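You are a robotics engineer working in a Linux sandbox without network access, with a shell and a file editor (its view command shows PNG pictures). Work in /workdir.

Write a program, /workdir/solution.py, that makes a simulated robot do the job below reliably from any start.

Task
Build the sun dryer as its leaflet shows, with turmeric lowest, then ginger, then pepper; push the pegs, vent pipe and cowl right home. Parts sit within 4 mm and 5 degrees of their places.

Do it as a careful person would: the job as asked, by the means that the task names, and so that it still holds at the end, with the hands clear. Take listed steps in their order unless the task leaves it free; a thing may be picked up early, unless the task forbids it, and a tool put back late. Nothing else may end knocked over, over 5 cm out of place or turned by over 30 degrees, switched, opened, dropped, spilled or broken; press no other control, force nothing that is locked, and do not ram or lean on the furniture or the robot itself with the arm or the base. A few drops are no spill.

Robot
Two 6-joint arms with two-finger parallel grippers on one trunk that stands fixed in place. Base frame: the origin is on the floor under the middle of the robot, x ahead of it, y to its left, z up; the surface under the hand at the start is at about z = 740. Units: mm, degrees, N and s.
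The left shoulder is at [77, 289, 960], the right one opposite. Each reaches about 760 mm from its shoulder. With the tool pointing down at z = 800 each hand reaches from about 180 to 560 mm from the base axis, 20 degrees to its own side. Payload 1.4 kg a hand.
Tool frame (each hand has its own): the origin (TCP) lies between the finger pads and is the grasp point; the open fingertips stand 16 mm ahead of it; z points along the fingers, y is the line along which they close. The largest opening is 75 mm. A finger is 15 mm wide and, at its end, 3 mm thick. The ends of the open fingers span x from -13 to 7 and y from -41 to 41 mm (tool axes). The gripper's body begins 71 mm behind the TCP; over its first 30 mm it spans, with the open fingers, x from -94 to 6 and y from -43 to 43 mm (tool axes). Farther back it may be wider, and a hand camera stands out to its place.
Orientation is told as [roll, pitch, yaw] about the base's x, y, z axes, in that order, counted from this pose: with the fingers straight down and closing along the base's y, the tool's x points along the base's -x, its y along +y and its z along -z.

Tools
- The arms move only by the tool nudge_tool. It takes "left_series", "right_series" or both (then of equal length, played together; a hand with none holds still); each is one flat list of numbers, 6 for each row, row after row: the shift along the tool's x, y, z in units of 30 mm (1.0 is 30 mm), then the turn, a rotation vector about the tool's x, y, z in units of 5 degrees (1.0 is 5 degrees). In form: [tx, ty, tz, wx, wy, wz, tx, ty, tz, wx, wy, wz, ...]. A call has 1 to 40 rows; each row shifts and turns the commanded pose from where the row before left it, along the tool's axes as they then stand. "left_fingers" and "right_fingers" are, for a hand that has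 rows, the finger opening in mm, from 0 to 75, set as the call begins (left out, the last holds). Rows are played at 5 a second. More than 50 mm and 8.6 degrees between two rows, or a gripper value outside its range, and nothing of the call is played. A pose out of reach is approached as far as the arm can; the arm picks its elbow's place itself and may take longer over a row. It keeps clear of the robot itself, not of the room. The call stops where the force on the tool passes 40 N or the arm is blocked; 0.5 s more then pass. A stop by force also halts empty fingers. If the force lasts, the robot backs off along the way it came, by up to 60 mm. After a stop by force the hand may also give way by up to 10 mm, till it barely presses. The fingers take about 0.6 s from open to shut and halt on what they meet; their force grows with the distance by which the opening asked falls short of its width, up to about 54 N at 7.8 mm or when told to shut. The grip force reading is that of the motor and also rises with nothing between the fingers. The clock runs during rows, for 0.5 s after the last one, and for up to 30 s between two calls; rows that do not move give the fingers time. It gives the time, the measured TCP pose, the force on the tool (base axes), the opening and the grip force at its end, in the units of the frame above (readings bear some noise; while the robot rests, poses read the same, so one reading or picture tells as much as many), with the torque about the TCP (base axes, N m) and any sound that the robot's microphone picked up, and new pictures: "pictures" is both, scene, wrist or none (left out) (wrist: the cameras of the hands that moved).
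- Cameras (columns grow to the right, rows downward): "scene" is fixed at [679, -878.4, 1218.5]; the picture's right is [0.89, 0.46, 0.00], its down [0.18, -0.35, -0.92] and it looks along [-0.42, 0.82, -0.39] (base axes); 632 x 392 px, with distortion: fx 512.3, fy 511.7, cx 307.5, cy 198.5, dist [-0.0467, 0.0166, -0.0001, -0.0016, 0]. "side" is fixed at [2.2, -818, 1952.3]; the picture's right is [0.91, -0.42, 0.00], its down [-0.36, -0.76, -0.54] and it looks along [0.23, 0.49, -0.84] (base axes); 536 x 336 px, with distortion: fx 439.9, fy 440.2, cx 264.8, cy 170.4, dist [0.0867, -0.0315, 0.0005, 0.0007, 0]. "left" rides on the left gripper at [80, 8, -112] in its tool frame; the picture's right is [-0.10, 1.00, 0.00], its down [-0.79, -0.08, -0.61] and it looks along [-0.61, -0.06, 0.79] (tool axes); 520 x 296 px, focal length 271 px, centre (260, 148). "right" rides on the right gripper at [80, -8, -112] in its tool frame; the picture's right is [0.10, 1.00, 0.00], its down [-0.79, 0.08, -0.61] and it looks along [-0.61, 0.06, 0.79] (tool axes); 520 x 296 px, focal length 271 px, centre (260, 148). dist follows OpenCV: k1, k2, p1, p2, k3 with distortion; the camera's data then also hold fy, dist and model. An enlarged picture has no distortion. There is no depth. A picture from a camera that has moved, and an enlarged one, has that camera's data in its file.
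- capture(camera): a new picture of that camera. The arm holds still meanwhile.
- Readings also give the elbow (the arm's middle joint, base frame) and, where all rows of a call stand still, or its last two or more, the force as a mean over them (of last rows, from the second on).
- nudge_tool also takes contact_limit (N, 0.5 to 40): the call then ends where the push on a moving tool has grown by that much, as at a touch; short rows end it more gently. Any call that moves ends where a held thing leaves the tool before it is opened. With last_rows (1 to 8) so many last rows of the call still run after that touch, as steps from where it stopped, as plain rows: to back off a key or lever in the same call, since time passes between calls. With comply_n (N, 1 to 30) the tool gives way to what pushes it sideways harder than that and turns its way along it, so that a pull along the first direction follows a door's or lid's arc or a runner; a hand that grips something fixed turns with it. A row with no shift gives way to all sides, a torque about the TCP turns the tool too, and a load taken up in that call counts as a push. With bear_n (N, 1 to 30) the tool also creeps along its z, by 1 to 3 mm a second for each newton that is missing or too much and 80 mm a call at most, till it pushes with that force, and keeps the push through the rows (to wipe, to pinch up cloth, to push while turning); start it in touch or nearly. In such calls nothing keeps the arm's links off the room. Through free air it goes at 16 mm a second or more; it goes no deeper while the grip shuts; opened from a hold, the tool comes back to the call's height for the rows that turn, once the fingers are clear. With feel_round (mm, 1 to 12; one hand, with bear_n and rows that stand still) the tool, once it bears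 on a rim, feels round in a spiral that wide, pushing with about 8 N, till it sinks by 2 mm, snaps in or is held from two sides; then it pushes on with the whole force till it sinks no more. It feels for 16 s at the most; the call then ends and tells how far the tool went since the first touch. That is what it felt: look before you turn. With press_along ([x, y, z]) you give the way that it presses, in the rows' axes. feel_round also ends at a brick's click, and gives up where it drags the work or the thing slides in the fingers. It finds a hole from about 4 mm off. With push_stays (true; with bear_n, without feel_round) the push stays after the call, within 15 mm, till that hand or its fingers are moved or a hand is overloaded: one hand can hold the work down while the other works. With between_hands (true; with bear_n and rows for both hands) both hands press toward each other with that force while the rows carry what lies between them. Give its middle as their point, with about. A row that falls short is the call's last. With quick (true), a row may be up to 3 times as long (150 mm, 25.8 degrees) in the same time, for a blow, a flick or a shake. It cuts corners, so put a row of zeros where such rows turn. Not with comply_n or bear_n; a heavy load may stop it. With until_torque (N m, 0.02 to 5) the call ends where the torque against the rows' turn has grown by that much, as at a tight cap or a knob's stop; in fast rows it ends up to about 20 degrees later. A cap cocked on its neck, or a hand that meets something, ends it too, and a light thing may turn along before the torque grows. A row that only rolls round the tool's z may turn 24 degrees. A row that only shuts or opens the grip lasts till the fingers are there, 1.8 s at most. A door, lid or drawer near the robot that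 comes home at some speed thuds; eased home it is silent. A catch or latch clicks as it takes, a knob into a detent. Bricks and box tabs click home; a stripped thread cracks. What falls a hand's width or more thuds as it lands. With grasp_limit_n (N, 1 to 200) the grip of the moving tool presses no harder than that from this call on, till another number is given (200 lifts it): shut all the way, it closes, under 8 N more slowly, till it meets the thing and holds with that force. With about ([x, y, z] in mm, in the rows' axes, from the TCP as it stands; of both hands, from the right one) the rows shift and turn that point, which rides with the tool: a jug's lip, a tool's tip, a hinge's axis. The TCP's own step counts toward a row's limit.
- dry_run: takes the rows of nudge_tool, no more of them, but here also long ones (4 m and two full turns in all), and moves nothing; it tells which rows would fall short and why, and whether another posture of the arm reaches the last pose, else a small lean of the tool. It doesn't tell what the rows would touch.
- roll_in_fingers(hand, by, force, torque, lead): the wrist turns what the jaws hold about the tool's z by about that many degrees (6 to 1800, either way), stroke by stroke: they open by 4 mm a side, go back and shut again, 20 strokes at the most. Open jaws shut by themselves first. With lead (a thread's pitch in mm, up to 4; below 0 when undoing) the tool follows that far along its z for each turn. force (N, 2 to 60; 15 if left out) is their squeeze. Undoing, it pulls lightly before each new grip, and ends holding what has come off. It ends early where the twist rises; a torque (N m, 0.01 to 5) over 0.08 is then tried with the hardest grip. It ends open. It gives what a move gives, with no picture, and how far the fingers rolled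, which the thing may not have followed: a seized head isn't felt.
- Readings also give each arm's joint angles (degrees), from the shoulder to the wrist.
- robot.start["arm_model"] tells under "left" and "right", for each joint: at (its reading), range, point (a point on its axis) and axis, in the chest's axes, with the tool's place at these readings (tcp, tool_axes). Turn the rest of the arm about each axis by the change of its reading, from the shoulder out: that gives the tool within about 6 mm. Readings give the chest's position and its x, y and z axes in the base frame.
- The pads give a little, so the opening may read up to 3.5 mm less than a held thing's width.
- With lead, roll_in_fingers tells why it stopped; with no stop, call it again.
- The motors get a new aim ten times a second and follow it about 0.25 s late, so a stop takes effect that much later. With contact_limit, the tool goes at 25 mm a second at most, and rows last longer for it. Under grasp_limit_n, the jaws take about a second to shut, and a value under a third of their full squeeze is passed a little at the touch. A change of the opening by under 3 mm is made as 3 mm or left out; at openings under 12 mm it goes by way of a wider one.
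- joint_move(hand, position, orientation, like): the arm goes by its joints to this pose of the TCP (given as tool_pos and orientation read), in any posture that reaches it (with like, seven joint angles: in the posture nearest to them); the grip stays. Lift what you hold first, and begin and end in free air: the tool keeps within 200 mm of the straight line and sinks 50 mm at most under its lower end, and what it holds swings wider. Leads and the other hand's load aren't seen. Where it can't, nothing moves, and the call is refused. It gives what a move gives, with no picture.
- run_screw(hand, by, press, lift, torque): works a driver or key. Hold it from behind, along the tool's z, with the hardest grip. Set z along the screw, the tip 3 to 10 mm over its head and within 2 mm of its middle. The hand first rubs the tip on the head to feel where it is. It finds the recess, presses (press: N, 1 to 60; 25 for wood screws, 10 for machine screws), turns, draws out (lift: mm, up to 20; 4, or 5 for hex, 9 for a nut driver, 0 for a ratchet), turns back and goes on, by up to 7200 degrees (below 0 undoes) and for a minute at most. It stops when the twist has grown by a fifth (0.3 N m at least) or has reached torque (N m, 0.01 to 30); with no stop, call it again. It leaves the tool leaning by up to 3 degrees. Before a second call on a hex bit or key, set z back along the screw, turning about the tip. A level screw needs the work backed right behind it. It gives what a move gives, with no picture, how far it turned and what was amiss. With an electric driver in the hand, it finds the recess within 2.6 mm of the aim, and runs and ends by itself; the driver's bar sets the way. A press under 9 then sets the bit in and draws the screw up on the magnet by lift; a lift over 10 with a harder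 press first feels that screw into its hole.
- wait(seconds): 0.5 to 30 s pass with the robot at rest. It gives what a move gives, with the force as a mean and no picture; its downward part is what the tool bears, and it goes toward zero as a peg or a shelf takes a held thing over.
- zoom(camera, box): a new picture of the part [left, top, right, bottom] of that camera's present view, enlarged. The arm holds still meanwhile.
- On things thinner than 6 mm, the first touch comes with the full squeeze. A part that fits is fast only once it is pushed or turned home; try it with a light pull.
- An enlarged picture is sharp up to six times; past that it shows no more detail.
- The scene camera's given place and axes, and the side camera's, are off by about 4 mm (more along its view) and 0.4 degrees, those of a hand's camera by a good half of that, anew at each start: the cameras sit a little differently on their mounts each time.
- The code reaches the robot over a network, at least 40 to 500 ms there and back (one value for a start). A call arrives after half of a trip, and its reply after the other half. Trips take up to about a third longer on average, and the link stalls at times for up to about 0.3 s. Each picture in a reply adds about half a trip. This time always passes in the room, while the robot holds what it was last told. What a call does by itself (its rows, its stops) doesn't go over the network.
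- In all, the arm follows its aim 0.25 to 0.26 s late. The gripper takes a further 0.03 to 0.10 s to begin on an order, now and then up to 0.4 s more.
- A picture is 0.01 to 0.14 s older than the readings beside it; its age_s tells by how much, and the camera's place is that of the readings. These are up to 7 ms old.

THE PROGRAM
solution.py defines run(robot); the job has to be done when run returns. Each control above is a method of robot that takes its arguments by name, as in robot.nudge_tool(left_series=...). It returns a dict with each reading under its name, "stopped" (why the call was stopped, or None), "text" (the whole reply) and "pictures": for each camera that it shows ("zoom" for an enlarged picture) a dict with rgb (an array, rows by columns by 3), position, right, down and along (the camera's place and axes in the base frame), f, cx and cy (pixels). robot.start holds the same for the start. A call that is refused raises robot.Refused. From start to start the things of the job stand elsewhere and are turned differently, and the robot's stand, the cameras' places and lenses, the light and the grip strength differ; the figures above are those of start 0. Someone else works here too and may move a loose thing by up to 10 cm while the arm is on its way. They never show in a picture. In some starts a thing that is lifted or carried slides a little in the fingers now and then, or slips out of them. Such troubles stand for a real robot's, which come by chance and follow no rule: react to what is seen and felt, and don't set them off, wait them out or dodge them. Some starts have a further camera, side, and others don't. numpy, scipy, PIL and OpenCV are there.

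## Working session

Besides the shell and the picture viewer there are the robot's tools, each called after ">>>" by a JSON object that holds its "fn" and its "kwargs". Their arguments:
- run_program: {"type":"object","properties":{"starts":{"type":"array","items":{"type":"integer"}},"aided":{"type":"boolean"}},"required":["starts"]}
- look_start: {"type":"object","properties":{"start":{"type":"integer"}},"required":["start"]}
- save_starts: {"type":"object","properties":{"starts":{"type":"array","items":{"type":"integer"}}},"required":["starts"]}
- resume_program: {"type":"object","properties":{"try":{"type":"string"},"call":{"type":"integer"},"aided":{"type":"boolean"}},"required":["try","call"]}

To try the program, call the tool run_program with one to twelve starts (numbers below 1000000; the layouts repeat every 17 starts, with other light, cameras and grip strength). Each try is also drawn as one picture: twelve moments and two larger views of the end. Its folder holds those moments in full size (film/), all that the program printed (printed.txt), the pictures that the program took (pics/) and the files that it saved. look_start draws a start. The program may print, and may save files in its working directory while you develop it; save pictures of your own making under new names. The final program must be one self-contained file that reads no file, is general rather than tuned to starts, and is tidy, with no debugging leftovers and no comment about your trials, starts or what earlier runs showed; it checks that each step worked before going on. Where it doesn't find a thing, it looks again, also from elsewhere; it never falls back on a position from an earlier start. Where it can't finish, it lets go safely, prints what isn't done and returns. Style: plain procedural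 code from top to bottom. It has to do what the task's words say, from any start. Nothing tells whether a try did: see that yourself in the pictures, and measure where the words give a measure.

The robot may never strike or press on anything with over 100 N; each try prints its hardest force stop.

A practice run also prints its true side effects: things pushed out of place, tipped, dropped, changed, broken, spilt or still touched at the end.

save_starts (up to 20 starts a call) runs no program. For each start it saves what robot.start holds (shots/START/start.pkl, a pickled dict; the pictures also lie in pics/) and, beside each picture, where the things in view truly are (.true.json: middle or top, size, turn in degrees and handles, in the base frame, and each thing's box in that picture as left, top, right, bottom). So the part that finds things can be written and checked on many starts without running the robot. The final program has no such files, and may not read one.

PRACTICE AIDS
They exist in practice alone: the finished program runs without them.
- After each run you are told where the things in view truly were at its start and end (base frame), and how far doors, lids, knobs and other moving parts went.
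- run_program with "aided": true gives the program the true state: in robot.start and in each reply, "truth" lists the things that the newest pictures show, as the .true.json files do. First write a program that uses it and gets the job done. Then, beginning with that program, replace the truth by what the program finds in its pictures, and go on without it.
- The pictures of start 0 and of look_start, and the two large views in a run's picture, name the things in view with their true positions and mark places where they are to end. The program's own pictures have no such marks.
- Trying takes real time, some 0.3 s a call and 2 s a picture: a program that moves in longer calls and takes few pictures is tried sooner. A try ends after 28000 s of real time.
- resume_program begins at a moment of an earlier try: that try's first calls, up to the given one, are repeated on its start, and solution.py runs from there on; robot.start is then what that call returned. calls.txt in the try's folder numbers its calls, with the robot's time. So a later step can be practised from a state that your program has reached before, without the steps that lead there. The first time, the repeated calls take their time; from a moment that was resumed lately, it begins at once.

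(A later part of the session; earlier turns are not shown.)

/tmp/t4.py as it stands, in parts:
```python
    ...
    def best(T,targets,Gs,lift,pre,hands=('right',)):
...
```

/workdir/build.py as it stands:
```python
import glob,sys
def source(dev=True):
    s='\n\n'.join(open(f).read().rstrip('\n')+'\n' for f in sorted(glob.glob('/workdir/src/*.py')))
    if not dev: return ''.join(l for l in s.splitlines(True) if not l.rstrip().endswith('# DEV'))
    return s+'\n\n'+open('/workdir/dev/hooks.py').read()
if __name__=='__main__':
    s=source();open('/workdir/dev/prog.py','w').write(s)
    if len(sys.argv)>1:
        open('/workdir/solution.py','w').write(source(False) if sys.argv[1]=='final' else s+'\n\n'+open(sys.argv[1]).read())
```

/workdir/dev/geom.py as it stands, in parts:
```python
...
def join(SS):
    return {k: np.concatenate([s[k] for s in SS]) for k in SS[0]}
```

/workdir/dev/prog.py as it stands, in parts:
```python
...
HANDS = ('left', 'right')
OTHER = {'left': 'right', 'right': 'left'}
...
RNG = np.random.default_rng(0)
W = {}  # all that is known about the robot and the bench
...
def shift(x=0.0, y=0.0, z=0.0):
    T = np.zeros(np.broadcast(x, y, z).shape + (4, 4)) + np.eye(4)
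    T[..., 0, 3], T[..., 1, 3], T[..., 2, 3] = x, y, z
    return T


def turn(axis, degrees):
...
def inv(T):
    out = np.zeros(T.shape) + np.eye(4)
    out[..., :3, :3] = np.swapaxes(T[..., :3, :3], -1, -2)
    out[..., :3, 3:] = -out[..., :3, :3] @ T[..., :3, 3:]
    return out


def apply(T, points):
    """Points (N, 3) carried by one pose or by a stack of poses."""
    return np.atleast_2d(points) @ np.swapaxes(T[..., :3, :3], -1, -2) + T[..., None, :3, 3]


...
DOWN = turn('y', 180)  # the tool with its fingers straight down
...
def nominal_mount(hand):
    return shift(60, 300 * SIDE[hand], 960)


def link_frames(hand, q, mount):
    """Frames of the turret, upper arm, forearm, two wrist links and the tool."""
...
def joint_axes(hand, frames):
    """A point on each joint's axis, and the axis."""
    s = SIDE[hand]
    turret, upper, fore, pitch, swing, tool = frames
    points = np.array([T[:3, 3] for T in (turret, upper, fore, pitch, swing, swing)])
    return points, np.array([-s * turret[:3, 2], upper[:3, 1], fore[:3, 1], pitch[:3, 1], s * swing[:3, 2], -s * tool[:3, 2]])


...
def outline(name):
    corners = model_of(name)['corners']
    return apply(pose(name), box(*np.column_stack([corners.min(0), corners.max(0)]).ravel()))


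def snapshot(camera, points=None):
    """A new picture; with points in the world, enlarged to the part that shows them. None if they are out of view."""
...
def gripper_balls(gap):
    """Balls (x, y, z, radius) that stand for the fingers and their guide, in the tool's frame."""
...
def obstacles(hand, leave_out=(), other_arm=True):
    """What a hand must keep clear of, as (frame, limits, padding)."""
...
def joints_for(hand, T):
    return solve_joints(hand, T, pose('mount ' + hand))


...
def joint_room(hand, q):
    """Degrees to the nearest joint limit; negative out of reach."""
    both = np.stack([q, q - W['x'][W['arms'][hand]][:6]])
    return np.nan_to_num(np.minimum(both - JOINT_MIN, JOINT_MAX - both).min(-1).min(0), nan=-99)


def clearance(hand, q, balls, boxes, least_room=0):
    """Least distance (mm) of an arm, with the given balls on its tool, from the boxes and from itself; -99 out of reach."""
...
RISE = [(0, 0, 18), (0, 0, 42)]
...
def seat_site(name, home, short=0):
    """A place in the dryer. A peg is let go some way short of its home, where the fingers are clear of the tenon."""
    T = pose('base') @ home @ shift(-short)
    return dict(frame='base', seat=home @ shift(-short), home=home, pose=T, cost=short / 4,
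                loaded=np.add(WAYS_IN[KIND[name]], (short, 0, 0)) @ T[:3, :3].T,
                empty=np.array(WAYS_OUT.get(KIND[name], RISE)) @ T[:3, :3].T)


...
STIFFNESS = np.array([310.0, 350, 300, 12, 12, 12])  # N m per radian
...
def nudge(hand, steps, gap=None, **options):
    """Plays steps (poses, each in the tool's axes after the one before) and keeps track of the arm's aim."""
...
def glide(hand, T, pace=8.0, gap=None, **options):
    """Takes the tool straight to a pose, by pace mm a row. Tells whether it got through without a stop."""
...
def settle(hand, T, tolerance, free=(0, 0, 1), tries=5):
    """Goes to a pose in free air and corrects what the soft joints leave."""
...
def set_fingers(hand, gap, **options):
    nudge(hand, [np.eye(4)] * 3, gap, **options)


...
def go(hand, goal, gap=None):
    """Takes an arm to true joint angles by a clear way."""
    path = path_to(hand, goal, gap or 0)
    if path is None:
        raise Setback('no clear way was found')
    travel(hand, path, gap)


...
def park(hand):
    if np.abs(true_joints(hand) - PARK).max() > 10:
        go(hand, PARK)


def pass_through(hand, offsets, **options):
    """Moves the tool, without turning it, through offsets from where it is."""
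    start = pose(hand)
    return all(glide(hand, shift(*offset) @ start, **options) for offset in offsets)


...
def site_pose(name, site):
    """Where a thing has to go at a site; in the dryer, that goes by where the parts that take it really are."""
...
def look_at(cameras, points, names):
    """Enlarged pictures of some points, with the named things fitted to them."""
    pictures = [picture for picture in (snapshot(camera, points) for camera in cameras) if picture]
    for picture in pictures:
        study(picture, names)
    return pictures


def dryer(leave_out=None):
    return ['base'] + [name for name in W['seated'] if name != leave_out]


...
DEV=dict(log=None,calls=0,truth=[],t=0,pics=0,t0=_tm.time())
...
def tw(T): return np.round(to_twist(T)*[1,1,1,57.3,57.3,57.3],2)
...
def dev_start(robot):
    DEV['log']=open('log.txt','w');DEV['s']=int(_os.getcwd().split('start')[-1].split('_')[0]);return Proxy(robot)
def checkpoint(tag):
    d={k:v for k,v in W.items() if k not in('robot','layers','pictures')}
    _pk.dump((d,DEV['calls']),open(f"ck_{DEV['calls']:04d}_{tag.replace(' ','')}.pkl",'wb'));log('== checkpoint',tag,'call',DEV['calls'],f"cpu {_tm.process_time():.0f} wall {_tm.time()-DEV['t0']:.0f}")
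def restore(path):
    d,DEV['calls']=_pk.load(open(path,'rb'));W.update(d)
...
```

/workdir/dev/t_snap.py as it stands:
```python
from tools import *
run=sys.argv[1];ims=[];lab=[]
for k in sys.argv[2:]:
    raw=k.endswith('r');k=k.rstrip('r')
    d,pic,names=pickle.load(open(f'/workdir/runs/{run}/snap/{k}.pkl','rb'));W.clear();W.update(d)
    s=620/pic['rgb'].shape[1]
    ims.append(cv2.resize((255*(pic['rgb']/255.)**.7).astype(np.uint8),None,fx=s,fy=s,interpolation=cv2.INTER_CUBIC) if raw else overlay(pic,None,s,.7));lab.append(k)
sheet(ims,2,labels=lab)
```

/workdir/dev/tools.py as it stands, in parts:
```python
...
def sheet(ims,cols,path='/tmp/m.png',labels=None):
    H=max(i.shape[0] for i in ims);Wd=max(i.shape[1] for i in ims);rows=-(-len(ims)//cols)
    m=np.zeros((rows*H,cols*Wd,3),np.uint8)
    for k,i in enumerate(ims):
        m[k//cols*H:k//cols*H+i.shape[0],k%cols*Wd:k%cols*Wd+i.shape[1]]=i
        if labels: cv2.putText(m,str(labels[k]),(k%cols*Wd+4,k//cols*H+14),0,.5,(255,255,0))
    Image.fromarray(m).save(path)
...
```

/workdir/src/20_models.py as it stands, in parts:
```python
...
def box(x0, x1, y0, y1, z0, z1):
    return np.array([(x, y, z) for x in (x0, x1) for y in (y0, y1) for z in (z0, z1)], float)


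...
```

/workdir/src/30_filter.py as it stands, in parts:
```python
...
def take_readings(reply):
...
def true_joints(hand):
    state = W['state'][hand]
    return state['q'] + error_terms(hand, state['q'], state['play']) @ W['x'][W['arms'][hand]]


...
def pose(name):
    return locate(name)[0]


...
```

```bash
cd /workdir && ls runs/025_start22/snap | sort -n | awk '$1+0>430 && $1+0<460' | tr '\n' ' '; python3 dev/t_snap.py 025_start22 435r 435br 444r 444br
```

```text
431.pkl 431b.pkl 436.pkl 436b.pkl 445.pkl 445b.pkl 450.pkl 450b.pkl 459.pkl 459b.pkl Traceback (most recent call last):
  File "/workdir/dev/t_snap.py", line 5, in <module>
    d,pic,names=pickle.load(open(f'/workdir/runs/{run}/snap/{k}.pkl','rb'));W.clear();W.update(d)
                            ~~~~^^^^^^^^^^^^^^^^^^^^^^^^^^^^^^^^^^^^^^^^^^
FileNotFoundError: [Errno 2] No such file or directory: '/workdir/runs/025_start22/snap/435.pkl'
```

```bash
cd /workdir && python3 dev/t_snap.py 025_start22 445r 445br 459r 459br 431r 431br; grep -n -i -E "thud|snap'|click|heard|sound" runs/025_start*/log.txt | grep -v "snap [0-9]" | head -5 | cut -c1-250; grep -rn "heard" runs/0[12]*/log.txt | head -5 | cut -c1-300
```

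```text
runs/017_start5/log.txt:21:  [271] 377s nudge_tool left n15 0.0mm pos[475.6, -95.8, 950.6] F[2.11, -4.54, 16.25] gap0.0 g41.6 bear_n=22 press_along=[-0.047, -0.474, 0.879] || heard: snap
runs/020_start5/log.txt:22:  [228] 317s nudge_tool left n4 9.9mm pos[453.0, -64.5, 936.0] F[2.83, -1.15, 16.07] gap28.1 g54.0  || heard: snap
runs/020_start5/log.txt:23:f 15 dq [ 0.19 -0.09  0.37  0.19  1.83  0.52] lead [ 0.01  1.22  0.83  2.9  11.63 -0.03] moved [-0.37  2.36 -6.34  1.93  0.03  0.49] ['stopped', 'text', 'time_s', 'chest position', 'chest axes', 'heard', 'truth', 'pictures']
runs/022_start5/log.txt:22:  [258] 354s nudge_tool left n4 11.3mm pos[444.7, -62.4, 959.6] F[-0.26, -0.05, 14.8] gap46.5 g53.4  || heard: snap
runs/022_start5/log.txt:23:f 18 dq [-0.02  0.25  0.66  0.39 -0.05 -0.33] lead [ 0.01  1.54  1.35 12.29  0.4  -0.  ] moved [-2.98  3.38 -7.75  1.01  0.82 -0.23] ['stopped', 'text', 'time_s', 'chest position', 'chest axes', 'heard', 'truth', 'pictures']
```

View /tmp/m.png

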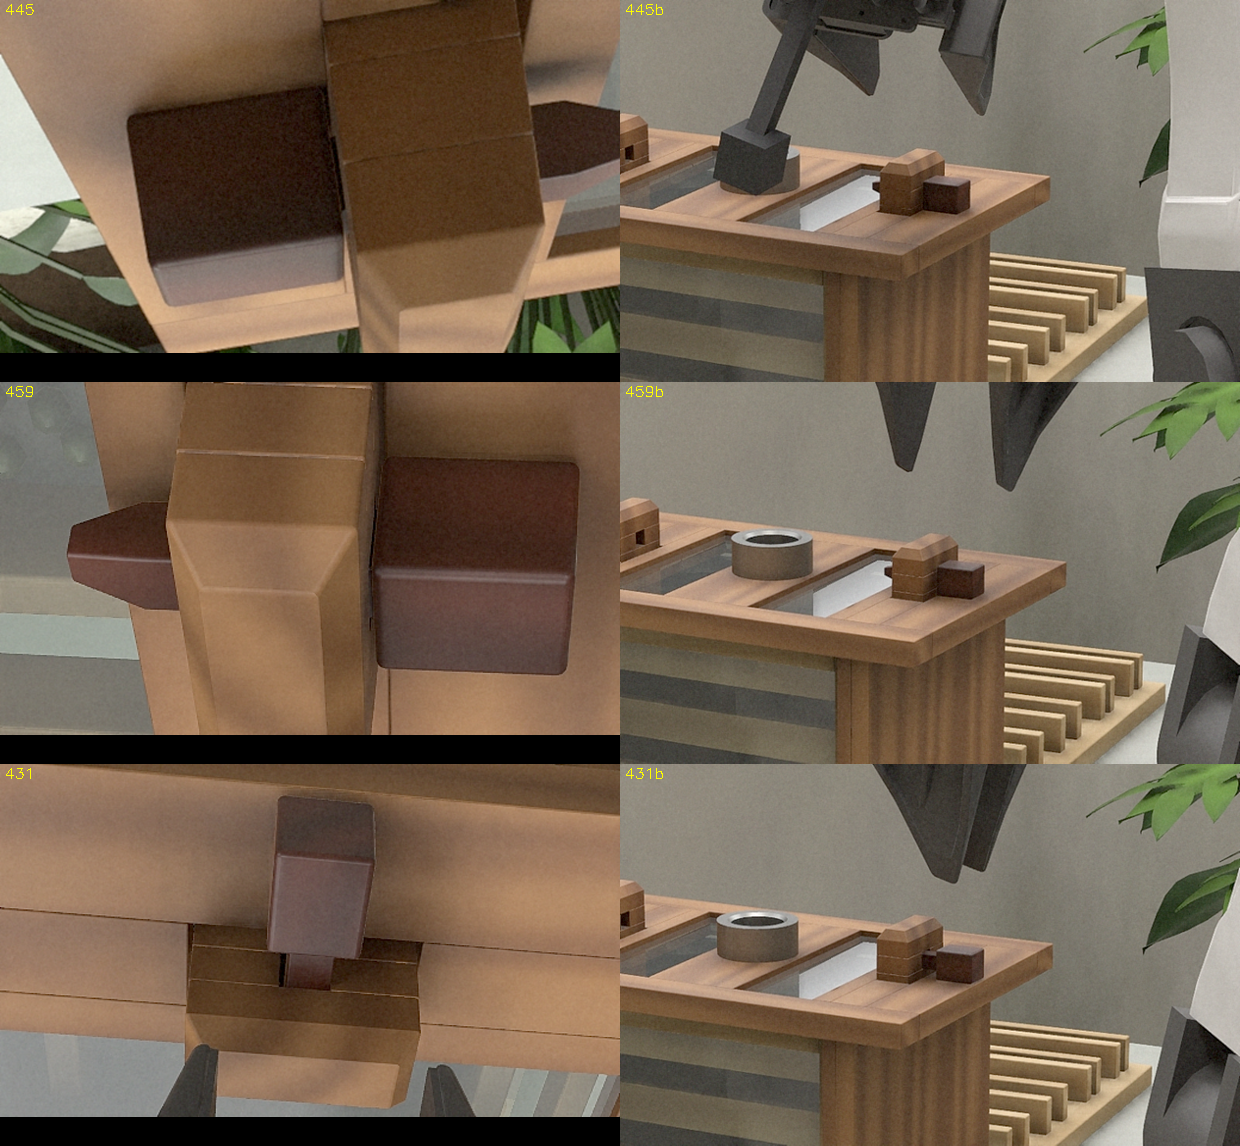

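```bash
cd /workdir && ls dev; ls runs/025_start22/ck_* | tail -12 | tr '\n' ' '; grep -l restore dev/*.py | head; for r in runs/01[0-9]* runs/02[0-2]*; do echo -n "$r: "; grep -c -i peg $r/log.txt 2>/dev/null || echo; done | tr '\n' ' '
```

```text
__pycache__
empty.py
explore.py
few.py
fitgeo.py
g.sh
geom.py
hooks.py
kin.py
pm.py
prog.py
run1.py
run2.py
run3.py
run4.py
t_cal.py
t_cand.py
t_find.py
t_geo.py
t_peg.py
t_pinch.py
t_pipe.py
t_plan.py
t_plan2.py
t_snap.py
t_stiff.py
t_survey.py
t_v.py
t_x.py
tools.py
runs/025_start22/ck_0396_peg1.pkl runs/025_start22/ck_0418_hoverpeg1.pkl runs/025_start22/ck_0438_pinchpeg1.pkl runs/025_start22/ck_0452_pinchpeg1.pkl runs/025_start22/ck_0468_pinchpeg1.pkl runs/025_start22/ck_0484_pinchpeg1.pkl runs/025_start22/ck_0497_pinchpeg1.pkl runs/025_start22/ck_0514_pinchpeg1.pkl runs/025_start22/ck_0528_pinchpeg1.pkl runs/025_start22/ck_0544_pinchpeg1.pkl runs/025_start22/ck_0557_pinchpeg1.pkl runs/025_start22/ck_0566_end.pkl dev/hooks.py
dev/prog.py
dev/run3.py
runs/011_start14: 0  runs/011_start5: 3 runs/012_start14: 0  runs/013_start14: 0  runs/014_start15: 4 runs/014_start2: 0  runs/014_start5: 31 runs/015_start2: 0  runs/016_start5: 12 runs/017_start5: 0  runs/018_start5: 0  runs/019_start5: 0  runs/020_start5: 11 runs/021_start5: 8 runs/022_start5: 0  
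```

```bash
cd /workdir && cat dev/run3.py | head -40; grep -n -E "bear_n" runs/014_start5/log.txt runs/016_start5/log.txt | cut -c1-260 | head -12
```

```text
def tr(*names):
    r=W['robot'].capture(camera='scene')
    log('   TRUTH',*[(t['name'][-5:],t['centre'],t['foot_top_z'],t['tilt']) for t in r['truth'] if any(n in t['name'] for n in names)])
GIVE=np.degrees(1/np.array([310,350,300,12,12,12.]))
def ramp(hand,name,point,d,forces,*names):
    q0=W['state'][hand]['q'];T0=pose(name);p,a=joint_axes(hand,link_frames(hand,true_joints(hand),pose('mount '+hand)))
    tq=(a*np.cross((point-p)/1000,d)).sum(1);last=0;log('tq',tq*1.0,'q0',q0);out=[]
    for f in forces:
        n=2+int(abs(f-last)/4)
        P=link_frames(hand,q0+np.r_[np.linspace(last,f,n+1),f,f][:,None]*tq*GIVE,nominal_mount(hand))[5];last=f
        ok=nudge(hand,inv(P[:-1])@P[1:]);r=DEV['reply']
        log('f',f,'dq',W['state'][hand]['q']-q0,'lead',f*tq*GIVE,'moved',tw(shift(*-point)@pose(name)@inv(T0)@shift(*point)),[k for k in r if not k.startswith(('left','right'))] if 'heard' in r['text'] else '');tr(*names)
        if not ok: break
def run(robot):
    W['robot']=robot=dev_start(robot)
    t=robot.start['time_s'];name='peg 1' if t<280 else 'pipe' if t<330 else 'cowl'
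    restore(_gl.glob(f"/workdir/runs/014_start5/ck_*hover{name.replace(' ','')}.pkl")[0])
    hand=[h for h in HANDS if W['held'][h]][0];T=pose(hand)
    if name=='pipe':
        glide(hand,shift(z=-14)@T,4);glide(hand,shift(z=-25)@T,4);tr(name)
        ramp(hand,name,pose(name)[:3,3],np.array([0,0,-1.]),[3,6,9,12,15,18,21,24,27,15,0],'pipe','roof','base')
    if name=='cowl':
        glide(hand,shift(z=-12)@T,4);glide(hand,shift(z=-20)@T,4);tr(name)
        ramp(hand,name,pose(name)[:3,3],np.array([0,0,-1.]),[6,9,12,15,18,21,24,27,0],'pipe','cowl')
    if name=='peg 1':
        S=seat_pose(name,min([f@s for f in (np.eye(4),) for s in SEATS['peg']],key=lambda s:apart(pose('base')@s,pose(name))[0]));d=S[:3,0]
        glide(hand,shift(z=-15.3)@T,4);settle(hand,shift(z=-15.3)@T,1);glide(hand,shift(*(34*d))@shift(z=-15.5)@T,4);tr('peg','side')
        ramp(hand,name,pose(name)[:3,3],d,[3,6,9,12,15,18,0],'peg','side','base')
runs/016_start5/log.txt:15:  [221] 314s nudge_tool left n15 0.0mm pos[452.7, -65.0, 938.7] F[1.48, 4.19, 8.93] gap28.1 g54.2 bear_n=10 press_along=[-0.7959058722709307, 0.011004971060226772, 0.6053203557593384]
runs/016_start5/log.txt:23:  [223] 317s nudge_tool left n15 0.0mm pos[452.5, -65.6, 935.0] F[-0.25, 8.83, 18.22] gap28.1 g54.2 bear_n=20 press_along=[-0.8222399941183033, 0.014927778460665033, 0.5689451234544172]
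runs/016_start5/log.txt:31:  [225] 321s nudge_tool left n15 0.0mm pos[452.6, -64.5, 926.5] F[-4.62, 10.54, 30.06] gap28.1 g53.8 bear_n=30 press_along=[-0.8662523195853574, 0.025563865362953166, 0.4989523099462437]
```

```bash
cd /workdir && grep -E "^f |TRUTH|tq" runs/021_start5/log.txt | cut -c1-260 | head -20
cat > dev/x.py <<'E'
from PIL import Image as _I
def shot(cam,pts,tag):
    p=snapshot(cam,pts)
    if p: _I.fromarray(p['rgb']).save(tag+'.png')
def tr(*names):
    r=W['robot'].capture(camera='scene')
    print('   TRUTH',*[t for t in r['truth'] if any(n in t['name'] for n in names)])
def run(robot):
    W['robot']=robot=dev_start(robot)
    restore('/workdir/runs/025_start22/ck_0452_pinchpeg1.pkl');take_readings(robot.start)
    hand='right';pts=outline('peg 1')
    shot(hand,pts,'a0');shot('scene',pts,'b0')
    set_fingers(hand,0);shot(hand,pts,'a1');shot('scene',pts,'b1');tr('peg')
    r=robot.wait(seconds=3);print(r['text'][-300:])
    set_fingers(hand,45);shot(hand,pts,'a2');shot('scene',pts,'b2')
E
python3 build.py dev/x.py
```

```text
   TRUTH (' side', [374.0, -69.0, 840.0], [760.0, 920.0], 0) (' side', [524.0, -75.0, 840.0], [760.0, 920.0], 0) ('f peg', [360.0, -68.0, 905.0], [898.0, 912.0], 1) ('f peg', [274.0, -94.0, 747.0], [740.0, 754.0], 0)
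tq [-0.24 -0.03 -0.19 -0.14  0.12  0.  ] q0 [ 49.88   2.85 120.65  25.96 119.17  45.06]
f 3 dq [-0.18  0.14  0.28 -1.28  0.67 -0.35] lead [-0.13 -0.02 -0.11 -2.    1.69  0.  ] moved [ 4.23 -0.04  0.36  0.06 -0.99 -0.23] 
   TRUTH (' base', [448.0, -73.0, 760.0], [740.0, 780.0], 0) (' side', [375.0, -69.0, 840.0], [760.0, 920.0], 1) (' side', [524.0, -75.0, 840.0], [760.0, 920.0], 1) ('f peg', [364.0, -68.0, 905.0], [897.0, 912.0], 1) ('f peg', [274.0, -94.0, 747.0], [740.0, 75
f 6 dq [-0.44  0.14  0.1  -1.33  0.76 -0.45] lead [-0.27 -0.03 -0.22 -4.    3.38  0.01] moved [ 6.2  -0.73  1.57  0.11 -1.19 -0.46] 
   TRUTH (' base', [448.0, -73.0, 760.0], [740.0, 780.0], 0) (' side', [375.0, -69.0, 841.0], [760.0, 921.0], 1) (' side', [525.0, -75.0, 840.0], [760.0, 921.0], 1) ('f peg', [365.0, -68.0, 905.0], [898.0, 913.0], 1) ('f peg', [274.0, -94.0, 747.0], [740.0, 75
f 9 dq [-0.51  0.28  0.06 -1.7   0.97 -0.51] lead [-0.4  -0.05 -0.33 -6.01  5.07  0.01] moved [ 7.83 -0.41  1.72  0.16 -1.5  -0.58] 
   TRUTH (' base', [448.0, -73.0, 760.0], [740.0, 780.0], 0) (' side', [376.0, -69.0, 841.0], [760.0, 922.0], 2) (' side', [525.0, -75.0, 840.0], [760.0, 921.0], 1) ('f peg', [366.0, -68.0, 905.0], [898.0, 913.0], 1) ('f peg', [274.0, -94.0, 747.0], [740.0, 75
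f 12 dq [-0.57  0.29  0.18 -2.06  1.49 -0.64] lead [-0.54 -0.06 -0.44 -8.01  6.76  0.02] moved [ 9.51 -1.46  2.18 -0.04 -1.98 -0.79] 
   TRUTH (' base', [448.0, -73.0, 760.0], [740.0, 780.0], 0) (' side', [376.0, -69.0, 841.0], [760.0, 921.0], 2) (' side', [525.0, -75.0, 840.0], [760.0, 921.0], 1) ('f peg', [367.0, -68.0, 905.0], [898.0, 913.0], 1) ('f peg', [274.0, -94.0, 747.0], [740.0, 75
f 15 dq [-0.77  0.17  0.28 -2.77  1.83 -1.08] lead [ -0.67  -0.08  -0.55 -10.01   8.45   0.02] moved [12.48 -1.78  3.95  0.03 -2.67 -0.84] 
   TRUTH (' base', [448.0, -73.0, 760.0], [740.0, 780.0], 0) (' side', [377.0, -69.0, 842.0], [762.0, 923.0], 2) (' side', [526.0, -75.0, 841.0], [760.0, 921.0], 2) ('f peg', [370.0, -68.0, 907.0], [900.0, 914.0], 0) ('f peg', [274.0, -94.0, 747.0], [740.0, 75
f 18 dq [-0.85  0.18  0.06 -3.86  3.24 -1.06] lead [ -0.8   -0.09  -0.66 -12.01  10.14   0.02] moved [18.83 -1.48  8.71  0.24 -4.43 -1.65] 
   TRUTH (' base', [450.0, -72.0, 760.0], [740.0, 780.0], 0) (' side', [380.0, -69.0, 846.0], [765.0, 927.0], 4) (' side', [530.0, -75.0, 841.0], [760.0, 921.0], 3) ('f peg', [376.0, -68.0, 911.0], [903.0, 918.0], 1) ('f peg', [274.0, -94.0, 747.0], [740.0, 75
f 0 dq [-0.1   0.11  0.25 -1.45  0.47 -0.55] lead [-0. -0. -0. -0.  0.  0.] moved [ 4.98  0.21  0.69  0.21 -0.99 -0.14] 
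   TRUTH (' base', [450.0, -72.0, 760.0], [740.0, 780.0], 0) (' side', [375.0, -69.0, 840.0], [760.0, 920.0], 0) (' side', [525.0, -75.0, 840.0], [760.0, 920.0], 0) ('f peg', [365.0, -68.0, 904.0], [896.0, 913.0], 4) ('f peg', [274.0, -94.0, 747.0], [740.0, 75
```

>>> {"fn": "resume_program", "kwargs": {"try": "025_start22", "call": 452, "aided": true}}

```text
start 22: the program ran to its end; ended at 644 s after 10 calls; force stops 0; side effects: none; picture: runs/026_start22/film.png
truly, at the start (base frame, mm): slate dryer base middle [448.0, -73.0, 760.0], turned 178.0 degrees; dryer side middle [448.0, -252.0, 832.0], turned -88.0 degrees; dryer side middle [449.0, -302.0, 832.0], turned 92.0 degrees; black back panel middle [452.0, -367.0, 814.0], turned 2.0 degrees; turmeric tray middle [239.0, 173.0, 749.0], turned 54.0 degrees; ginger tray middle [409.0, 201.0, 749.0], turned -90.0 degrees; pepper tray middle [289.0, 365.0, 749.0], turned 175.0 degrees; framed front pane middle [453.0, -417.0, 814.0], turned 2.0 degrees; glazed dryer roof middle [273.0, -296.0, 754.0], turned -89.0 degrees; roof peg middle [257.0, 4.0, 747.0], turned 84.0 degrees; roof peg middle [274.0, -94.0, 747.0], turned -90.0 degrees; black vent pipe middle [539.0, 102.0, 754.0], turned -69.0 degrees; vent cowl middle [524.0, 237.0, 754.0], turned -167.0 degrees; panel holder middle [450.0, -332.0, 756.0], turned -88.0 degrees; sun dryer leaflet middle [705.0, 95.0, 873.0], turned -94.0 degrees
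truly, at the end (base frame, mm): slate dryer base middle [448.0, -73.0, 760.0], turned 178.0 degrees; dryer side middle [524.0, -76.0, 840.0], turned 178.0 degrees; dryer side middle [373.0, -70.0, 840.0], turned -2.0 degrees; black back panel middle [446.0, -130.0, 822.0], turned -2.0 degrees; turmeric tray middle [449.0, -73.0, 799.0], turned 177.0 degrees; ginger tray middle [448.0, -74.0, 831.0], turned -3.0 degrees; pepper tray middle [449.0, -73.0, 863.0], turned 178.0 degrees; framed front pane middle [451.0, -14.0, 822.0], turned -2.0 degrees; glazed dryer roof middle [448.0, -73.0, 899.0], turned 178.0 degrees; roof peg middle [365.0, -70.0, 904.0], turned -1.0 degrees; roof peg middle [283.0, -477.0, 747.0], turned 114.0 degrees; black vent pipe middle [539.0, 102.0, 754.0], turned -69.0 degrees; vent cowl middle [524.0, 237.0, 754.0], turned -167.0 degrees; panel holder middle [450.0, -332.0, 756.0], turned -88.0 degrees; press spindle middle [445.0, 595.0, 785.0], turned -90.0 degrees; red handwheel middle [260.0, 575.0, 748.0], turned -90.0 degrees
   TRUTH {'name': 'roof peg', 'centre': [364.0, -70.0, 904.0], 'size': [47.0, 14.0, 14.0], 'yaw': -2.0, 'tilt': 1, 'foot_top_z': [897.0, 912.0]} {'name': 'roof peg', 'centre': [283.0, -477.0, 747.0], 'size': [47.0, 14.0, 14.0], 'yaw': 114.0, 'tilt': 0, 'foot_top_z': [740.0, 754.0]}
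07, -1.83, -0.05]
right_ft_torque: [0.08, 0.11, 0.63]
right_finger_gap: 33.7
right_finger_force: 54.3
right_joint angles: [32.3, 7.6, 0.0, 110.3, 38.6, 67.8, -47.1]
right_elbow: [106.1, -270.9, 1222.0]
chest position: [0.0, -0.0, 960.1]
chest axes: [[1.0, 0.0, 0.0], [0.0, 1.0, 0.0], [0.0, 0.0, 1.0]]
```

```bash
cd /workdir && python3 - <<'E'
import sys;sys.path.insert(0,'dev')
from tools import *
sheet([np.array(Image.open(f'runs/026_start22/{c}{k}.png')) for k in range(3) for c in 'ab'],2)
E
```

```text
(no output)
```

View /tmp/m.png

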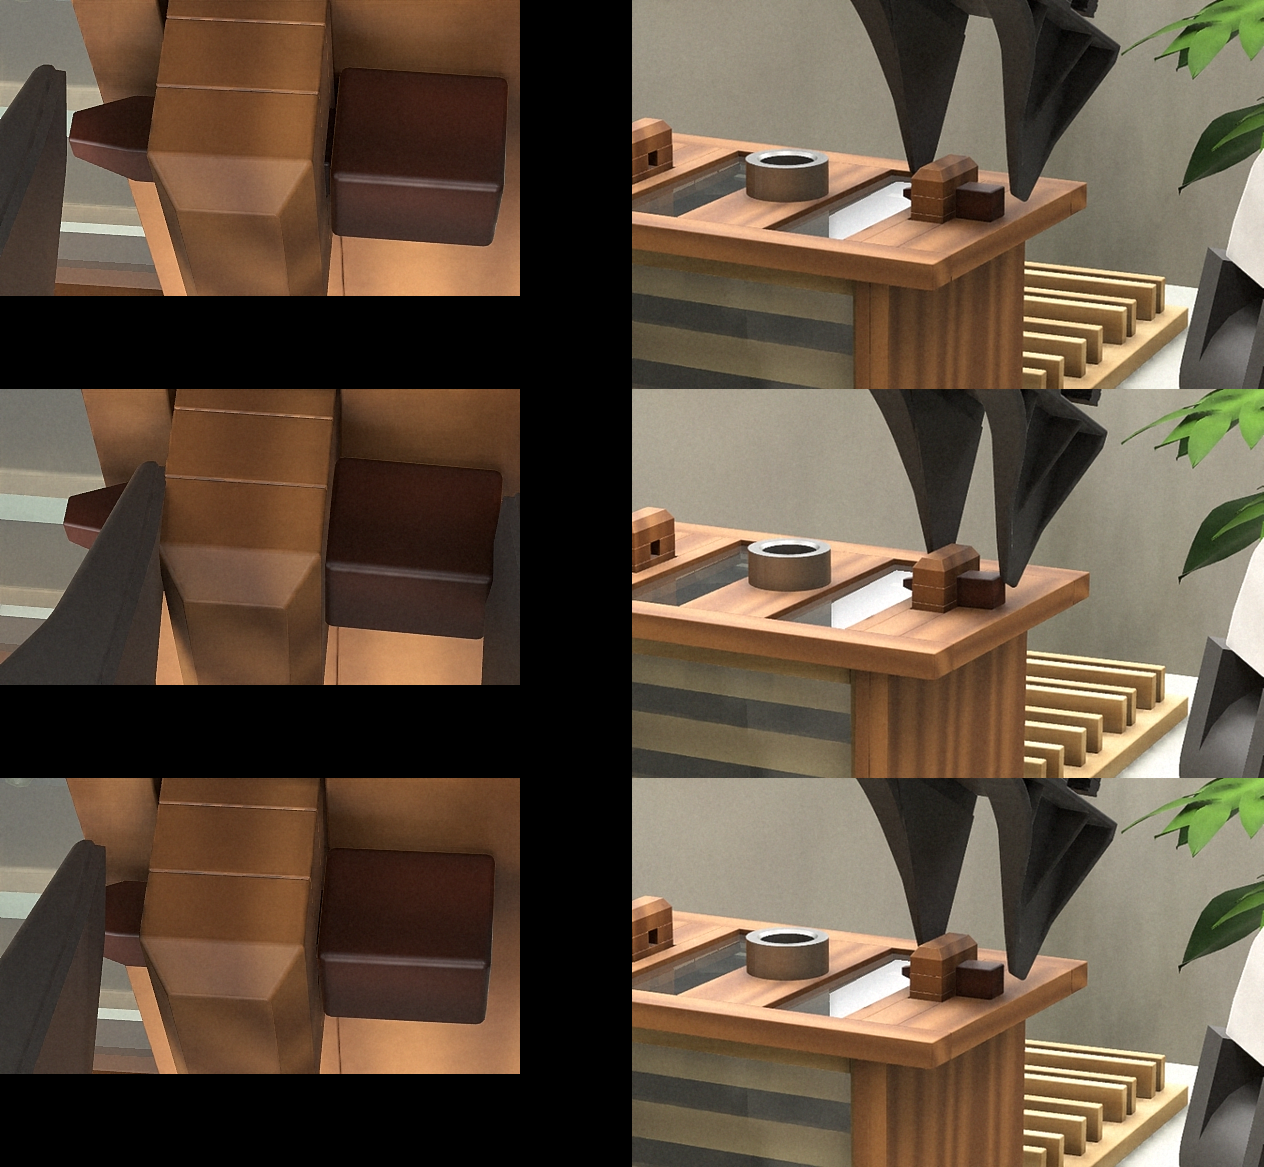

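```bash
cd /workdir && cat > dev/xlib.py <<'E'
from PIL import Image as _I
def shot(cam,pts,tag):
    p=snapshot(cam,pts)
    if p: _I.fromarray(p['rgb']).save(tag+'.png')
def tr(*names):
    r=W['robot'].capture(camera='scene')
    return ' '.join(str((t['name'][-4:],t['centre'],t['tilt'])) for t in r['truth'] if any(n in t['name'] for n in names))
def ramp(hand,point,d,forces,*names,each=None):
    q0=W['state'][hand]['q'];T0=pose(hand);p,a=joint_axes(hand,link_frames(hand,true_joints(hand),pose('mount '+hand)))
    lead=np.degrees((a*np.cross((point-p)/1000,d)).sum(1)/STIFFNESS);last=0
    for f in forces:
        n=2+int(abs(f-last)/4)
        P=link_frames(hand,q0+np.r_[np.linspace(last,f,n+1),f,f][:,None]*lead,nominal_mount(hand))[5];last=f
        ok=nudge(hand,inv(P[:-1])@P[1:]);r=DEV['reply']
        print('f',f,'F',r[hand+'_ft_force'],'moved',tw(shift(*-point)@pose(hand)@inv(T0)@shift(*point)),'snaps',W['snaps'],tr(*names) if names else '')
        if each: each(f)
        if not ok: break
E
cat dev/xlib.py - > dev/x.py <<'E'
def run(robot):
    W['robot']=robot=dev_start(robot)
    restore('/workdir/runs/025_start22/ck_0452_pinchpeg1.pkl');take_readings(robot.start)
    hand='right';pts=outline('peg 1');S=pose('base')@W['seated']['peg 1']
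    for f in(6,10,15,20,28,200):
        set_fingers(hand,0,grasp_limit_n=f);set_fingers(hand,0);set_fingers(hand,0)
        print(f,W['state'][hand]['gap'],DEV['reply'][hand+'_finger_force'],W['snaps']);shot(hand,pts,f'a{f}')
    ramp(hand,S[:3,3],S[:3,0],[4,8,11,0,-4,-8,0])
    set_fingers(hand,45);shot(hand,pts,'z')
E
python3 build.py dev/x.py
```

```text
(no output)
```

>>> {"fn": "resume_program", "kwargs": {"try": "025_start22", "call": 452, "aided": true}}

```text
start 22: the program ran to its end; ended at 673 s after 33 calls; force stops 0; side effects: none; picture: runs/027_start22/film.png
truly, at the start (base frame, mm): slate dryer base middle [448.0, -73.0, 760.0], turned 178.0 degrees; dryer side middle [448.0, -252.0, 832.0], turned -88.0 degrees; dryer side middle [449.0, -302.0, 832.0], turned 92.0 degrees; black back panel middle [452.0, -367.0, 814.0], turned 2.0 degrees; turmeric tray middle [239.0, 173.0, 749.0], turned 54.0 degrees; ginger tray middle [409.0, 201.0, 749.0], turned -90.0 degrees; pepper tray middle [289.0, 365.0, 749.0], turned 175.0 degrees; framed front pane middle [453.0, -417.0, 814.0], turned 2.0 degrees; glazed dryer roof middle [273.0, -296.0, 754.0], turned -89.0 degrees; roof peg middle [257.0, 4.0, 747.0], turned 84.0 degrees; roof peg middle [274.0, -94.0, 747.0], turned -90.0 degrees; black vent pipe middle [539.0, 102.0, 754.0], turned -69.0 degrees; vent cowl middle [524.0, 237.0, 754.0], turned -167.0 degrees; panel holder middle [450.0, -332.0, 756.0], turned -88.0 degrees; sun dryer leaflet middle [705.0, 95.0, 873.0], turned -94.0 degrees
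truly, at the end (base frame, mm): slate dryer base middle [448.0, -73.0, 760.0], turned 178.0 degrees; dryer side middle [524.0, -76.0, 840.0], turned 178.0 degrees; dryer side middle [373.0, -69.0, 840.0], turned -2.0 degrees; black back panel middle [445.0, -130.0, 822.0], turned -2.0 degrees; turmeric tray middle [449.0, -73.0, 799.0], turned 177.0 degrees; ginger tray middle [449.0, -74.0, 831.0], turned -3.0 degrees; pepper tray middle [449.0, -73.0, 863.0], turned 178.0 degrees; framed front pane middle [450.0, -14.0, 822.0], turned -2.0 degrees; glazed dryer roof middle [448.0, -72.0, 899.0], turned 178.0 degrees; roof peg middle [365.0, -69.0, 904.0], turned -2.0 degrees; roof peg middle [283.0, -477.0, 747.0], turned 114.0 degrees; black vent pipe middle [539.0, 102.0, 754.0], turned -69.0 degrees; vent cowl middle [524.0, 237.0, 754.0], turned -167.0 degrees; panel holder middle [450.0, -332.0, 756.0], turned -88.0 degrees; press spindle middle [445.0, 595.0, 785.0], turned -90.0 degrees; red handwheel middle [260.0, 575.0, 748.0], turned -90.0 degrees
6 35.6 4.1 0
10 34.9 11.4 0
15 34.9 11.7 0
20 34.6 20.0 0
28 34.4 26.7 0
200 33.7 50.5 0
f 4 F [-4.4, -3.3, -0.8] moved [ 2.13 -0.18 -0.03 -0.33 -0.31  0.04] snaps 0 
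f 8 F [-5.5, -3.0, -0.9] moved [ 4.58 -0.76  0.13 -0.5  -0.98 -0.18] snaps 0 
f 11 F [-9.9, -3.5, -0.7] moved [ 6.59 -0.68  0.32 -0.43 -1.32 -0.26] snaps 0 
f 0 F [1.8, -1.0, 4.8] moved [ 0.95  0.25 -0.01 -0.12 -0.16  0.01] snaps 0 
f -4 F [3.8, 0.5, 4.2] moved [-2.77  0.69 -0.07  0.24  0.33  0.39] snaps 0 
f -8 F [7.6, -0.6, 5.5] moved [-7.35  0.72 -0.51  0.32  1.19  0.89] snaps 0 
f 0 F [1.3, -1.3, 4.1] moved [-1.95  0.94 -0.08 -0.08  0.13  0.87] snaps 0
```

```bash
cd /workdir && cat >> dev/xlib.py <<'E'
def poke_plan(name,hands=HANDS):
    S=pose(name);S=site_pose(name,seat_site(name,W['seated'][name]));best=[]
    n=4000;tilt,yaw,roll=RNG.uniform((30,-25,0),(90,25,360),(n,3)).T
    P=shift(-19.2,0,1)@turn('z',yaw)@turn('y',-tilt)@turn('z',roll)@DOWN@shift(-1,0,-16)
    tips=apply(P,box(-5,7,-3,3,16,16));lead=tips[np.arange(n),tips[...,0].argmax(1)]
    P=shift(-19.2-lead[:,0],-lead[:,1]*.7,-lead[:,2]*.7)@P
    for hand in hands:
        boxes=obstacles(hand,[name],False)
        q=[joints_for(hand,S@shift(x)@P) for x in(-12,0,6)]
        room=np.min([joint_room(hand,x) for x in q],0);gap=np.min([clearance(hand,x,gripper_balls(0),boxes) for x in q[:2]],0)
        c=np.where((room>3)&(gap>1),np.degrees(np.arccos(P[:,0,2]))/10+20/np.maximum(room,1),1e9);k=c.argmin()
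        best.append((c[k],hand,P[k],room[k],gap[k],tilt[k],yaw[k],roll[k]))
    b=min(best,key=lambda b:b[0]);print('poke',b[:2],np.round(b[3:]));return b[1],b[2],S
E
cat dev/xlib.py - > dev/x.py <<'E'
def run(robot):
    W['robot']=robot=dev_start(robot)
    restore('/workdir/runs/025_start22/ck_0452_pinchpeg1.pkl');take_readings(robot.start)
    name='peg 1';pts=outline(name);pass_through('right',RISE)
    hand,P,S=poke_plan(name);park(OTHER[hand])
    go(hand,joints_for(hand,shift(z=25)@S@shift(-15)@P));set_fingers(hand,0)
    settle(hand,S@shift(-10)@P,1.5);look_at([hand,'scene'],np.vstack([outline(name),apply(S,box(-30,40,-35,35,-20,20))]),dryer())
    S=site_pose(name,seat_site(name,W['seated'][name]))
    settle(hand,S@shift(-4)@P,.8,S[:3,0]);glide(hand,S@P,3);print(tr('peg','side'))
    pts=apply(S,box(-40,40,-35,35,-20,20))
    ramp(hand,apply(S,(-19,0,0))[0],S[:3,0],[3,5,7,9,11,13,15,7,0],'peg','side','base',each=lambda f:shot('scene',pts,f'b{f}'))
    glide(hand,S@shift(-8)@P,3);shot(hand,pts,'z')
E
python3 build.py dev/x.py
```

```text
(no output)
```

>>> {"fn": "resume_program", "kwargs": {"try": "025_start22", "call": 452, "aided": true}}

```text
start 22: the program ran to its end; ended at 676 s after 42 calls; force stops 0; side effects: none; picture: runs/028_start22/film.png
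truly, at the start (base frame, mm): slate dryer base middle [448.0, -73.0, 760.0], turned 178.0 degrees; dryer side middle [448.0, -252.0, 832.0], turned -88.0 degrees; dryer side middle [449.0, -302.0, 832.0], turned 92.0 degrees; black back panel middle [452.0, -367.0, 814.0], turned 2.0 degrees; turmeric tray middle [239.0, 173.0, 749.0], turned 54.0 degrees; ginger tray middle [409.0, 201.0, 749.0], turned -90.0 degrees; pepper tray middle [289.0, 365.0, 749.0], turned 175.0 degrees; framed front pane middle [453.0, -417.0, 814.0], turned 2.0 degrees; glazed dryer roof middle [273.0, -296.0, 754.0], turned -89.0 degrees; roof peg middle [257.0, 4.0, 747.0], turned 84.0 degrees; roof peg middle [274.0, -94.0, 747.0], turned -90.0 degrees; black vent pipe middle [539.0, 102.0, 754.0], turned -69.0 degrees; vent cowl middle [524.0, 237.0, 754.0], turned -167.0 degrees; panel holder middle [450.0, -332.0, 756.0], turned -88.0 degrees; sun dryer leaflet middle [705.0, 95.0, 873.0], turned -94.0 degrees
truly, at the end (base frame, mm): slate dryer base middle [448.0, -73.0, 760.0], turned 178.0 degrees; dryer side middle [523.0, -76.0, 840.0], turned 178.0 degrees; dryer side middle [374.0, -70.0, 840.0], turned -2.0 degrees; black back panel middle [447.0, -130.0, 822.0], turned -2.0 degrees; turmeric tray middle [449.0, -74.0, 799.0], turned 178.0 degrees; ginger tray middle [449.0, -74.0, 831.0], turned -2.0 degrees; pepper tray middle [449.0, -73.0, 863.0], turned 178.0 degrees; framed front pane middle [452.0, -15.0, 822.0], turned -2.0 degrees; glazed dryer roof middle [449.0, -73.0, 899.0], turned 178.0 degrees; roof peg middle [368.0, -69.0, 904.0], turned -2.0 degrees; roof peg middle [283.0, -477.0, 747.0], turned 114.0 degrees; black vent pipe middle [539.0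, 102.0, 754.0], turned -69.0 degrees; vent cowl middle [524.0, 237.0, 754.0], turned -167.0 degrees; panel holder middle [450.0, -332.0, 756.0], turned -88.0 degrees; sun dryer leaflet middle [705.0, 95.0, 873.0], turned -94.0 degrees
poke (np.float64(2.230407819685234), 'left') [ 14.   1.  88.  -8. 297.]
('side', [524.0, -76.0, 840.0], 0) ('side', [373.0, -70.0, 840.0], 0) (' peg', [364.0, -69.0, 904.0], 0) (' peg', [283.0, -477.0, 747.0], 0)
f 3 F [-1.1, 0.6, -1.2] moved [ 1.29 -0.51  0.5  -0.1   0.01 -0.  ] snaps 0 ('base', [448.0, -73.0, 760.0], 0) ('side', [524.0, -76.0, 840.0], 0) ('side', [373.0, -70.0, 840.0], 0) (' peg', [366.0, -69.0, 904.0], 0) (' peg', [283.0, -477.0, 747.0], 0)
f 5 F [-0.6, -0.6, -2.0] moved [ 1.99 -0.24  0.73 -0.1   0.01 -0.1 ] snaps 0 ('base', [448.0, -73.0, 760.0], 0) ('side', [524.0, -76.0, 840.0], 1) ('side', [374.0, -70.0, 840.0], 0) (' peg', [366.0, -69.0, 904.0], 0) (' peg', [283.0, -477.0, 747.0], 0)
f 7 F [-1.5, 2.3, 1.7] moved [ 2.78 -0.32  1.15 -0.4  -0.04 -0.05] snaps 0 ('base', [448.0, -73.0, 760.0], 0) ('side', [524.0, -76.0, 840.0], 1) ('side', [374.0, -70.0, 840.0], 0) (' peg', [367.0, -69.0, 904.0], 1) (' peg', [283.0, -477.0, 747.0], 0)
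f 9 F [-1.6, 1.3, 0.6] moved [ 3.88 -0.12  1.36 -0.5  -0.02 -0.06] snaps 0 ('base', [448.0, -73.0, 760.0], 0) ('side', [524.0, -76.0, 840.0], 1) ('side', [375.0, -70.0, 840.0], 1) (' peg', [368.0, -69.0, 904.0], 1) (' peg', [283.0, -477.0, 747.0], 0)
f 11 F [-2.2, 0.7, 0.2] moved [ 4.38 -0.1   1.61 -0.51 -0.12 -0.01] snaps 0 ('base', [448.0, -73.0, 760.0], 0) ('side', [524.0, -76.0, 840.0], 1) ('side', [375.0, -70.0, 840.0], 1) (' peg', [369.0, -69.0, 904.0], 1) (' peg', [283.0, -477.0, 747.0], 0)
f 13 F [-2.3, -0.8, -0.6] moved [ 5.87 -0.41  2.21 -0.71 -0.09 -0.01] snaps 0 ('base', [448.0, -73.0, 760.0], 0) ('side', [524.0, -76.0, 840.0], 1) ('side', [375.0, -70.0, 840.0], 1) (' peg', [369.0, -69.0, 904.0], 1) (' peg', [283.0, -477.0, 747.0], 0)
f 15 F [-2.9, -2.5, -1.3] moved [ 6.36 -0.64  2.46 -0.82 -0.17 -0.16] snaps 0 ('base', [448.0, -73.0, 760.0], 0) ('side', [525.0, -76.0, 840.0], 1) ('side', [376.0, -70.0, 840.0], 2) (' peg', [370.0, -69.0, 904.0], 2) (' peg', [283.0, -477.0, 747.0], 0)
f 7 F [-0.4, -1.4, 0.2] moved [ 5.69  0.19  1.44 -0.61 -0.1  -0.19] snaps 0 ('base', [448.0, -73.0, 760.0], 0) ('side', [524.0, -76.0, 840.0], 1) ('side', [375.0, -70.0, 840.0], 1) (' peg', [369.0, -69.0, 904.0], 1) (' peg', [283.0, -477.0, 747.0], 0)
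f 0 F [0.4, -1.5, -1.2] moved [ 3.1  -0.47  0.88 -0.08  0.1   0.07] snaps 0 ('base', [448.0, -73.0, 760.0], 0) ('side', [524.0, -76.0, 840.0], 0) ('side', [374.0, -70.0, 840.0], 1) (' peg', [368.0, -69.0, 904.0], 1) (' peg', [283.0, -477.0, 747.0], 0)
```

```bash
cd /workdir && python3 - <<'E'
s=open('dev/x.py').read()
a=s.index("    ramp(hand,apply(S,(-19")
s=s[:a]+'''    checkpoint('poke');d=pose(hand)[:3,:3].T@S[:3,0];T0=pose(hand)
    for f in(4,6,8,10,12,14):
        nudge(hand,[np.eye(4)]*8,bear_n=f,press_along=d.tolist(),push_stays=True);r=DEV['reply']
        print(f,r[hand+'_ft_force'],(pose(hand)-T0)[:3,3],W['snaps'],r['stopped'],tr('peg','side','base'));shot('scene',pts,f'b{f}')
        if W['snaps']: break
    glide(hand,S@shift(-8)@P,3);shot(hand,pts,'z')
'''
open('dev/x.py','w').write(s)
E
python3 build.py dev/x.py
```

```text
(no output)
```

>>> {"fn": "resume_program", "kwargs": {"try": "025_start22", "call": 452, "aided": true}}

```text
start 22: the program ran to its end; ended at 677 s after 35 calls; force stops 0; side effects: sd roof is still touched; picture: runs/029_start22/film.png
truly, at the start (base frame, mm): slate dryer base middle [448.0, -73.0, 760.0], turned 178.0 degrees; dryer side middle [448.0, -252.0, 832.0], turned -88.0 degrees; dryer side middle [449.0, -302.0, 832.0], turned 92.0 degrees; black back panel middle [452.0, -367.0, 814.0], turned 2.0 degrees; turmeric tray middle [239.0, 173.0, 749.0], turned 54.0 degrees; ginger tray middle [409.0, 201.0, 749.0], turned -90.0 degrees; pepper tray middle [289.0, 365.0, 749.0], turned 175.0 degrees; framed front pane middle [453.0, -417.0, 814.0], turned 2.0 degrees; glazed dryer roof middle [273.0, -296.0, 754.0], turned -89.0 degrees; roof peg middle [257.0, 4.0, 747.0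], turned 84.0 degrees; roof peg middle [274.0, -94.0, 747.0], turned -90.0 degrees; black vent pipe middle [539.0, 102.0, 754.0], turned -69.0 degrees; vent cowl middle [524.0, 237.0, 754.0], turned -167.0 degrees; panel holder middle [450.0, -332.0, 756.0], turned -88.0 degrees; sun dryer leaflet middle [705.0, 95.0, 873.0], turned -94.0 degrees
truly, at the end (base frame, mm): slate dryer base middle [449.0, -73.0, 760.0], turned 178.0 degrees; dryer side middle [524.0, -76.0, 840.0], turned 178.0 degrees; dryer side middle [373.0, -70.0, 840.0], turned -2.0 degrees; black back panel middle [447.0, -130.0, 822.0], turned -2.0 degrees; turmeric tray middle [450.0, -74.0, 799.0], turned 178.0 degrees; ginger tray middle [449.0, -74.0, 831.0], turned -2.0 degrees; pepper tray middle [449.0, -73.0, 863.0], turned 178.0 degrees; framed front pane middle [452.0, -14.0, 822.0], turned -2.0 degrees; glazed dryer roof middle [448.0, -72.0, 899.0], turned 178.0 degrees; roof peg middle [366.0, -69.0, 904.0], turned -2.0 degrees; roof peg middle [283.0, -477.0, 747.0], turned 114.0 degrees; black vent pipe middle [539.0, 102.0, 754.0], turned -69.0 degrees; vent cowl middle [524.0, 237.0, 754.0], turned -167.0 degrees; panel holder middle [450.0, -332.0, 756.0], turned -88.0 degrees; sun dryer leaflet middle [705.0, 95.0, 873.0], turned -94.0 degrees
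poke (np.float64(2.230407819685234), 'left') [ 14.   1.  88.  -8. 297.]
('side', [524.0, -76.0, 840.0], 0) ('side', [373.0, -70.0, 840.0], 0) (' peg', [364.0, -69.0, 904.0], 0) (' peg', [283.0, -477.0, 747.0], 0)
4 [-3.5, 1.4, 1.9] [ 6.8  -0.09  0.6 ] 0 None ('base', [448.0, -73.0, 760.0], 0) ('side', [525.0, -76.0, 840.0], 1) ('side', [376.0, -70.0, 840.0], 2) (' peg', [370.0, -69.0, 904.0], 2) (' peg', [283.0, -477.0, 747.0], 0)
6 [-8.0, 1.9, 2.7] [ 8.   -0.19  0.71] 0 None ('base', [448.0, -73.0, 760.0], 0) ('side', [525.0, -76.0, 840.0], 1) ('side', [376.0, -70.0, 840.0], 2) (' peg', [370.0, -70.0, 904.0], 2) (' peg', [283.0, -477.0, 747.0], 0)
8 [-9.5, -0.1, 1.2] [9.   0.22 0.93] 0 None ('base', [448.0, -73.0, 760.0], 0) ('side', [525.0, -76.0, 840.0], 1) ('side', [376.0, -70.0, 840.0], 2) (' peg', [370.0, -70.0, 905.0], 2) (' peg', [283.0, -477.0, 747.0], 0)
10 [-10.3, 1.3, 3.3] [9.7  0.01 1.33] 0 None ('base', [448.0, -73.0, 760.0], 0) ('side', [525.0, -76.0, 840.0], 1) ('side', [376.0, -70.0, 841.0], 2) (' peg', [371.0, -70.0, 905.0], 2) (' peg', [283.0, -477.0, 747.0], 0)
12 [-12.9, 1.3, 4.9] [11.57 -0.16  2.99] 0 None ('base', [448.0, -73.0, 760.0], 0) ('side', [526.0, -76.0, 840.0], 2) ('side', [377.0, -70.0, 842.0], 3) (' peg', [372.0, -70.0, 907.0], 2) (' peg', [283.0, -477.0, 747.0], 0)
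14 [-13.4, 3.1, 5.9] [13.66 -0.44  5.23] 0 None ('base', [449.0, -73.0, 760.0], 0) ('side', [527.0, -76.0, 841.0], 3) ('side', [378.0, -71.0, 844.0], 4) (' peg', [375.0, -70.0, 909.0], 3) (' peg', [283.0, -477.0, 747.0], 0)
```

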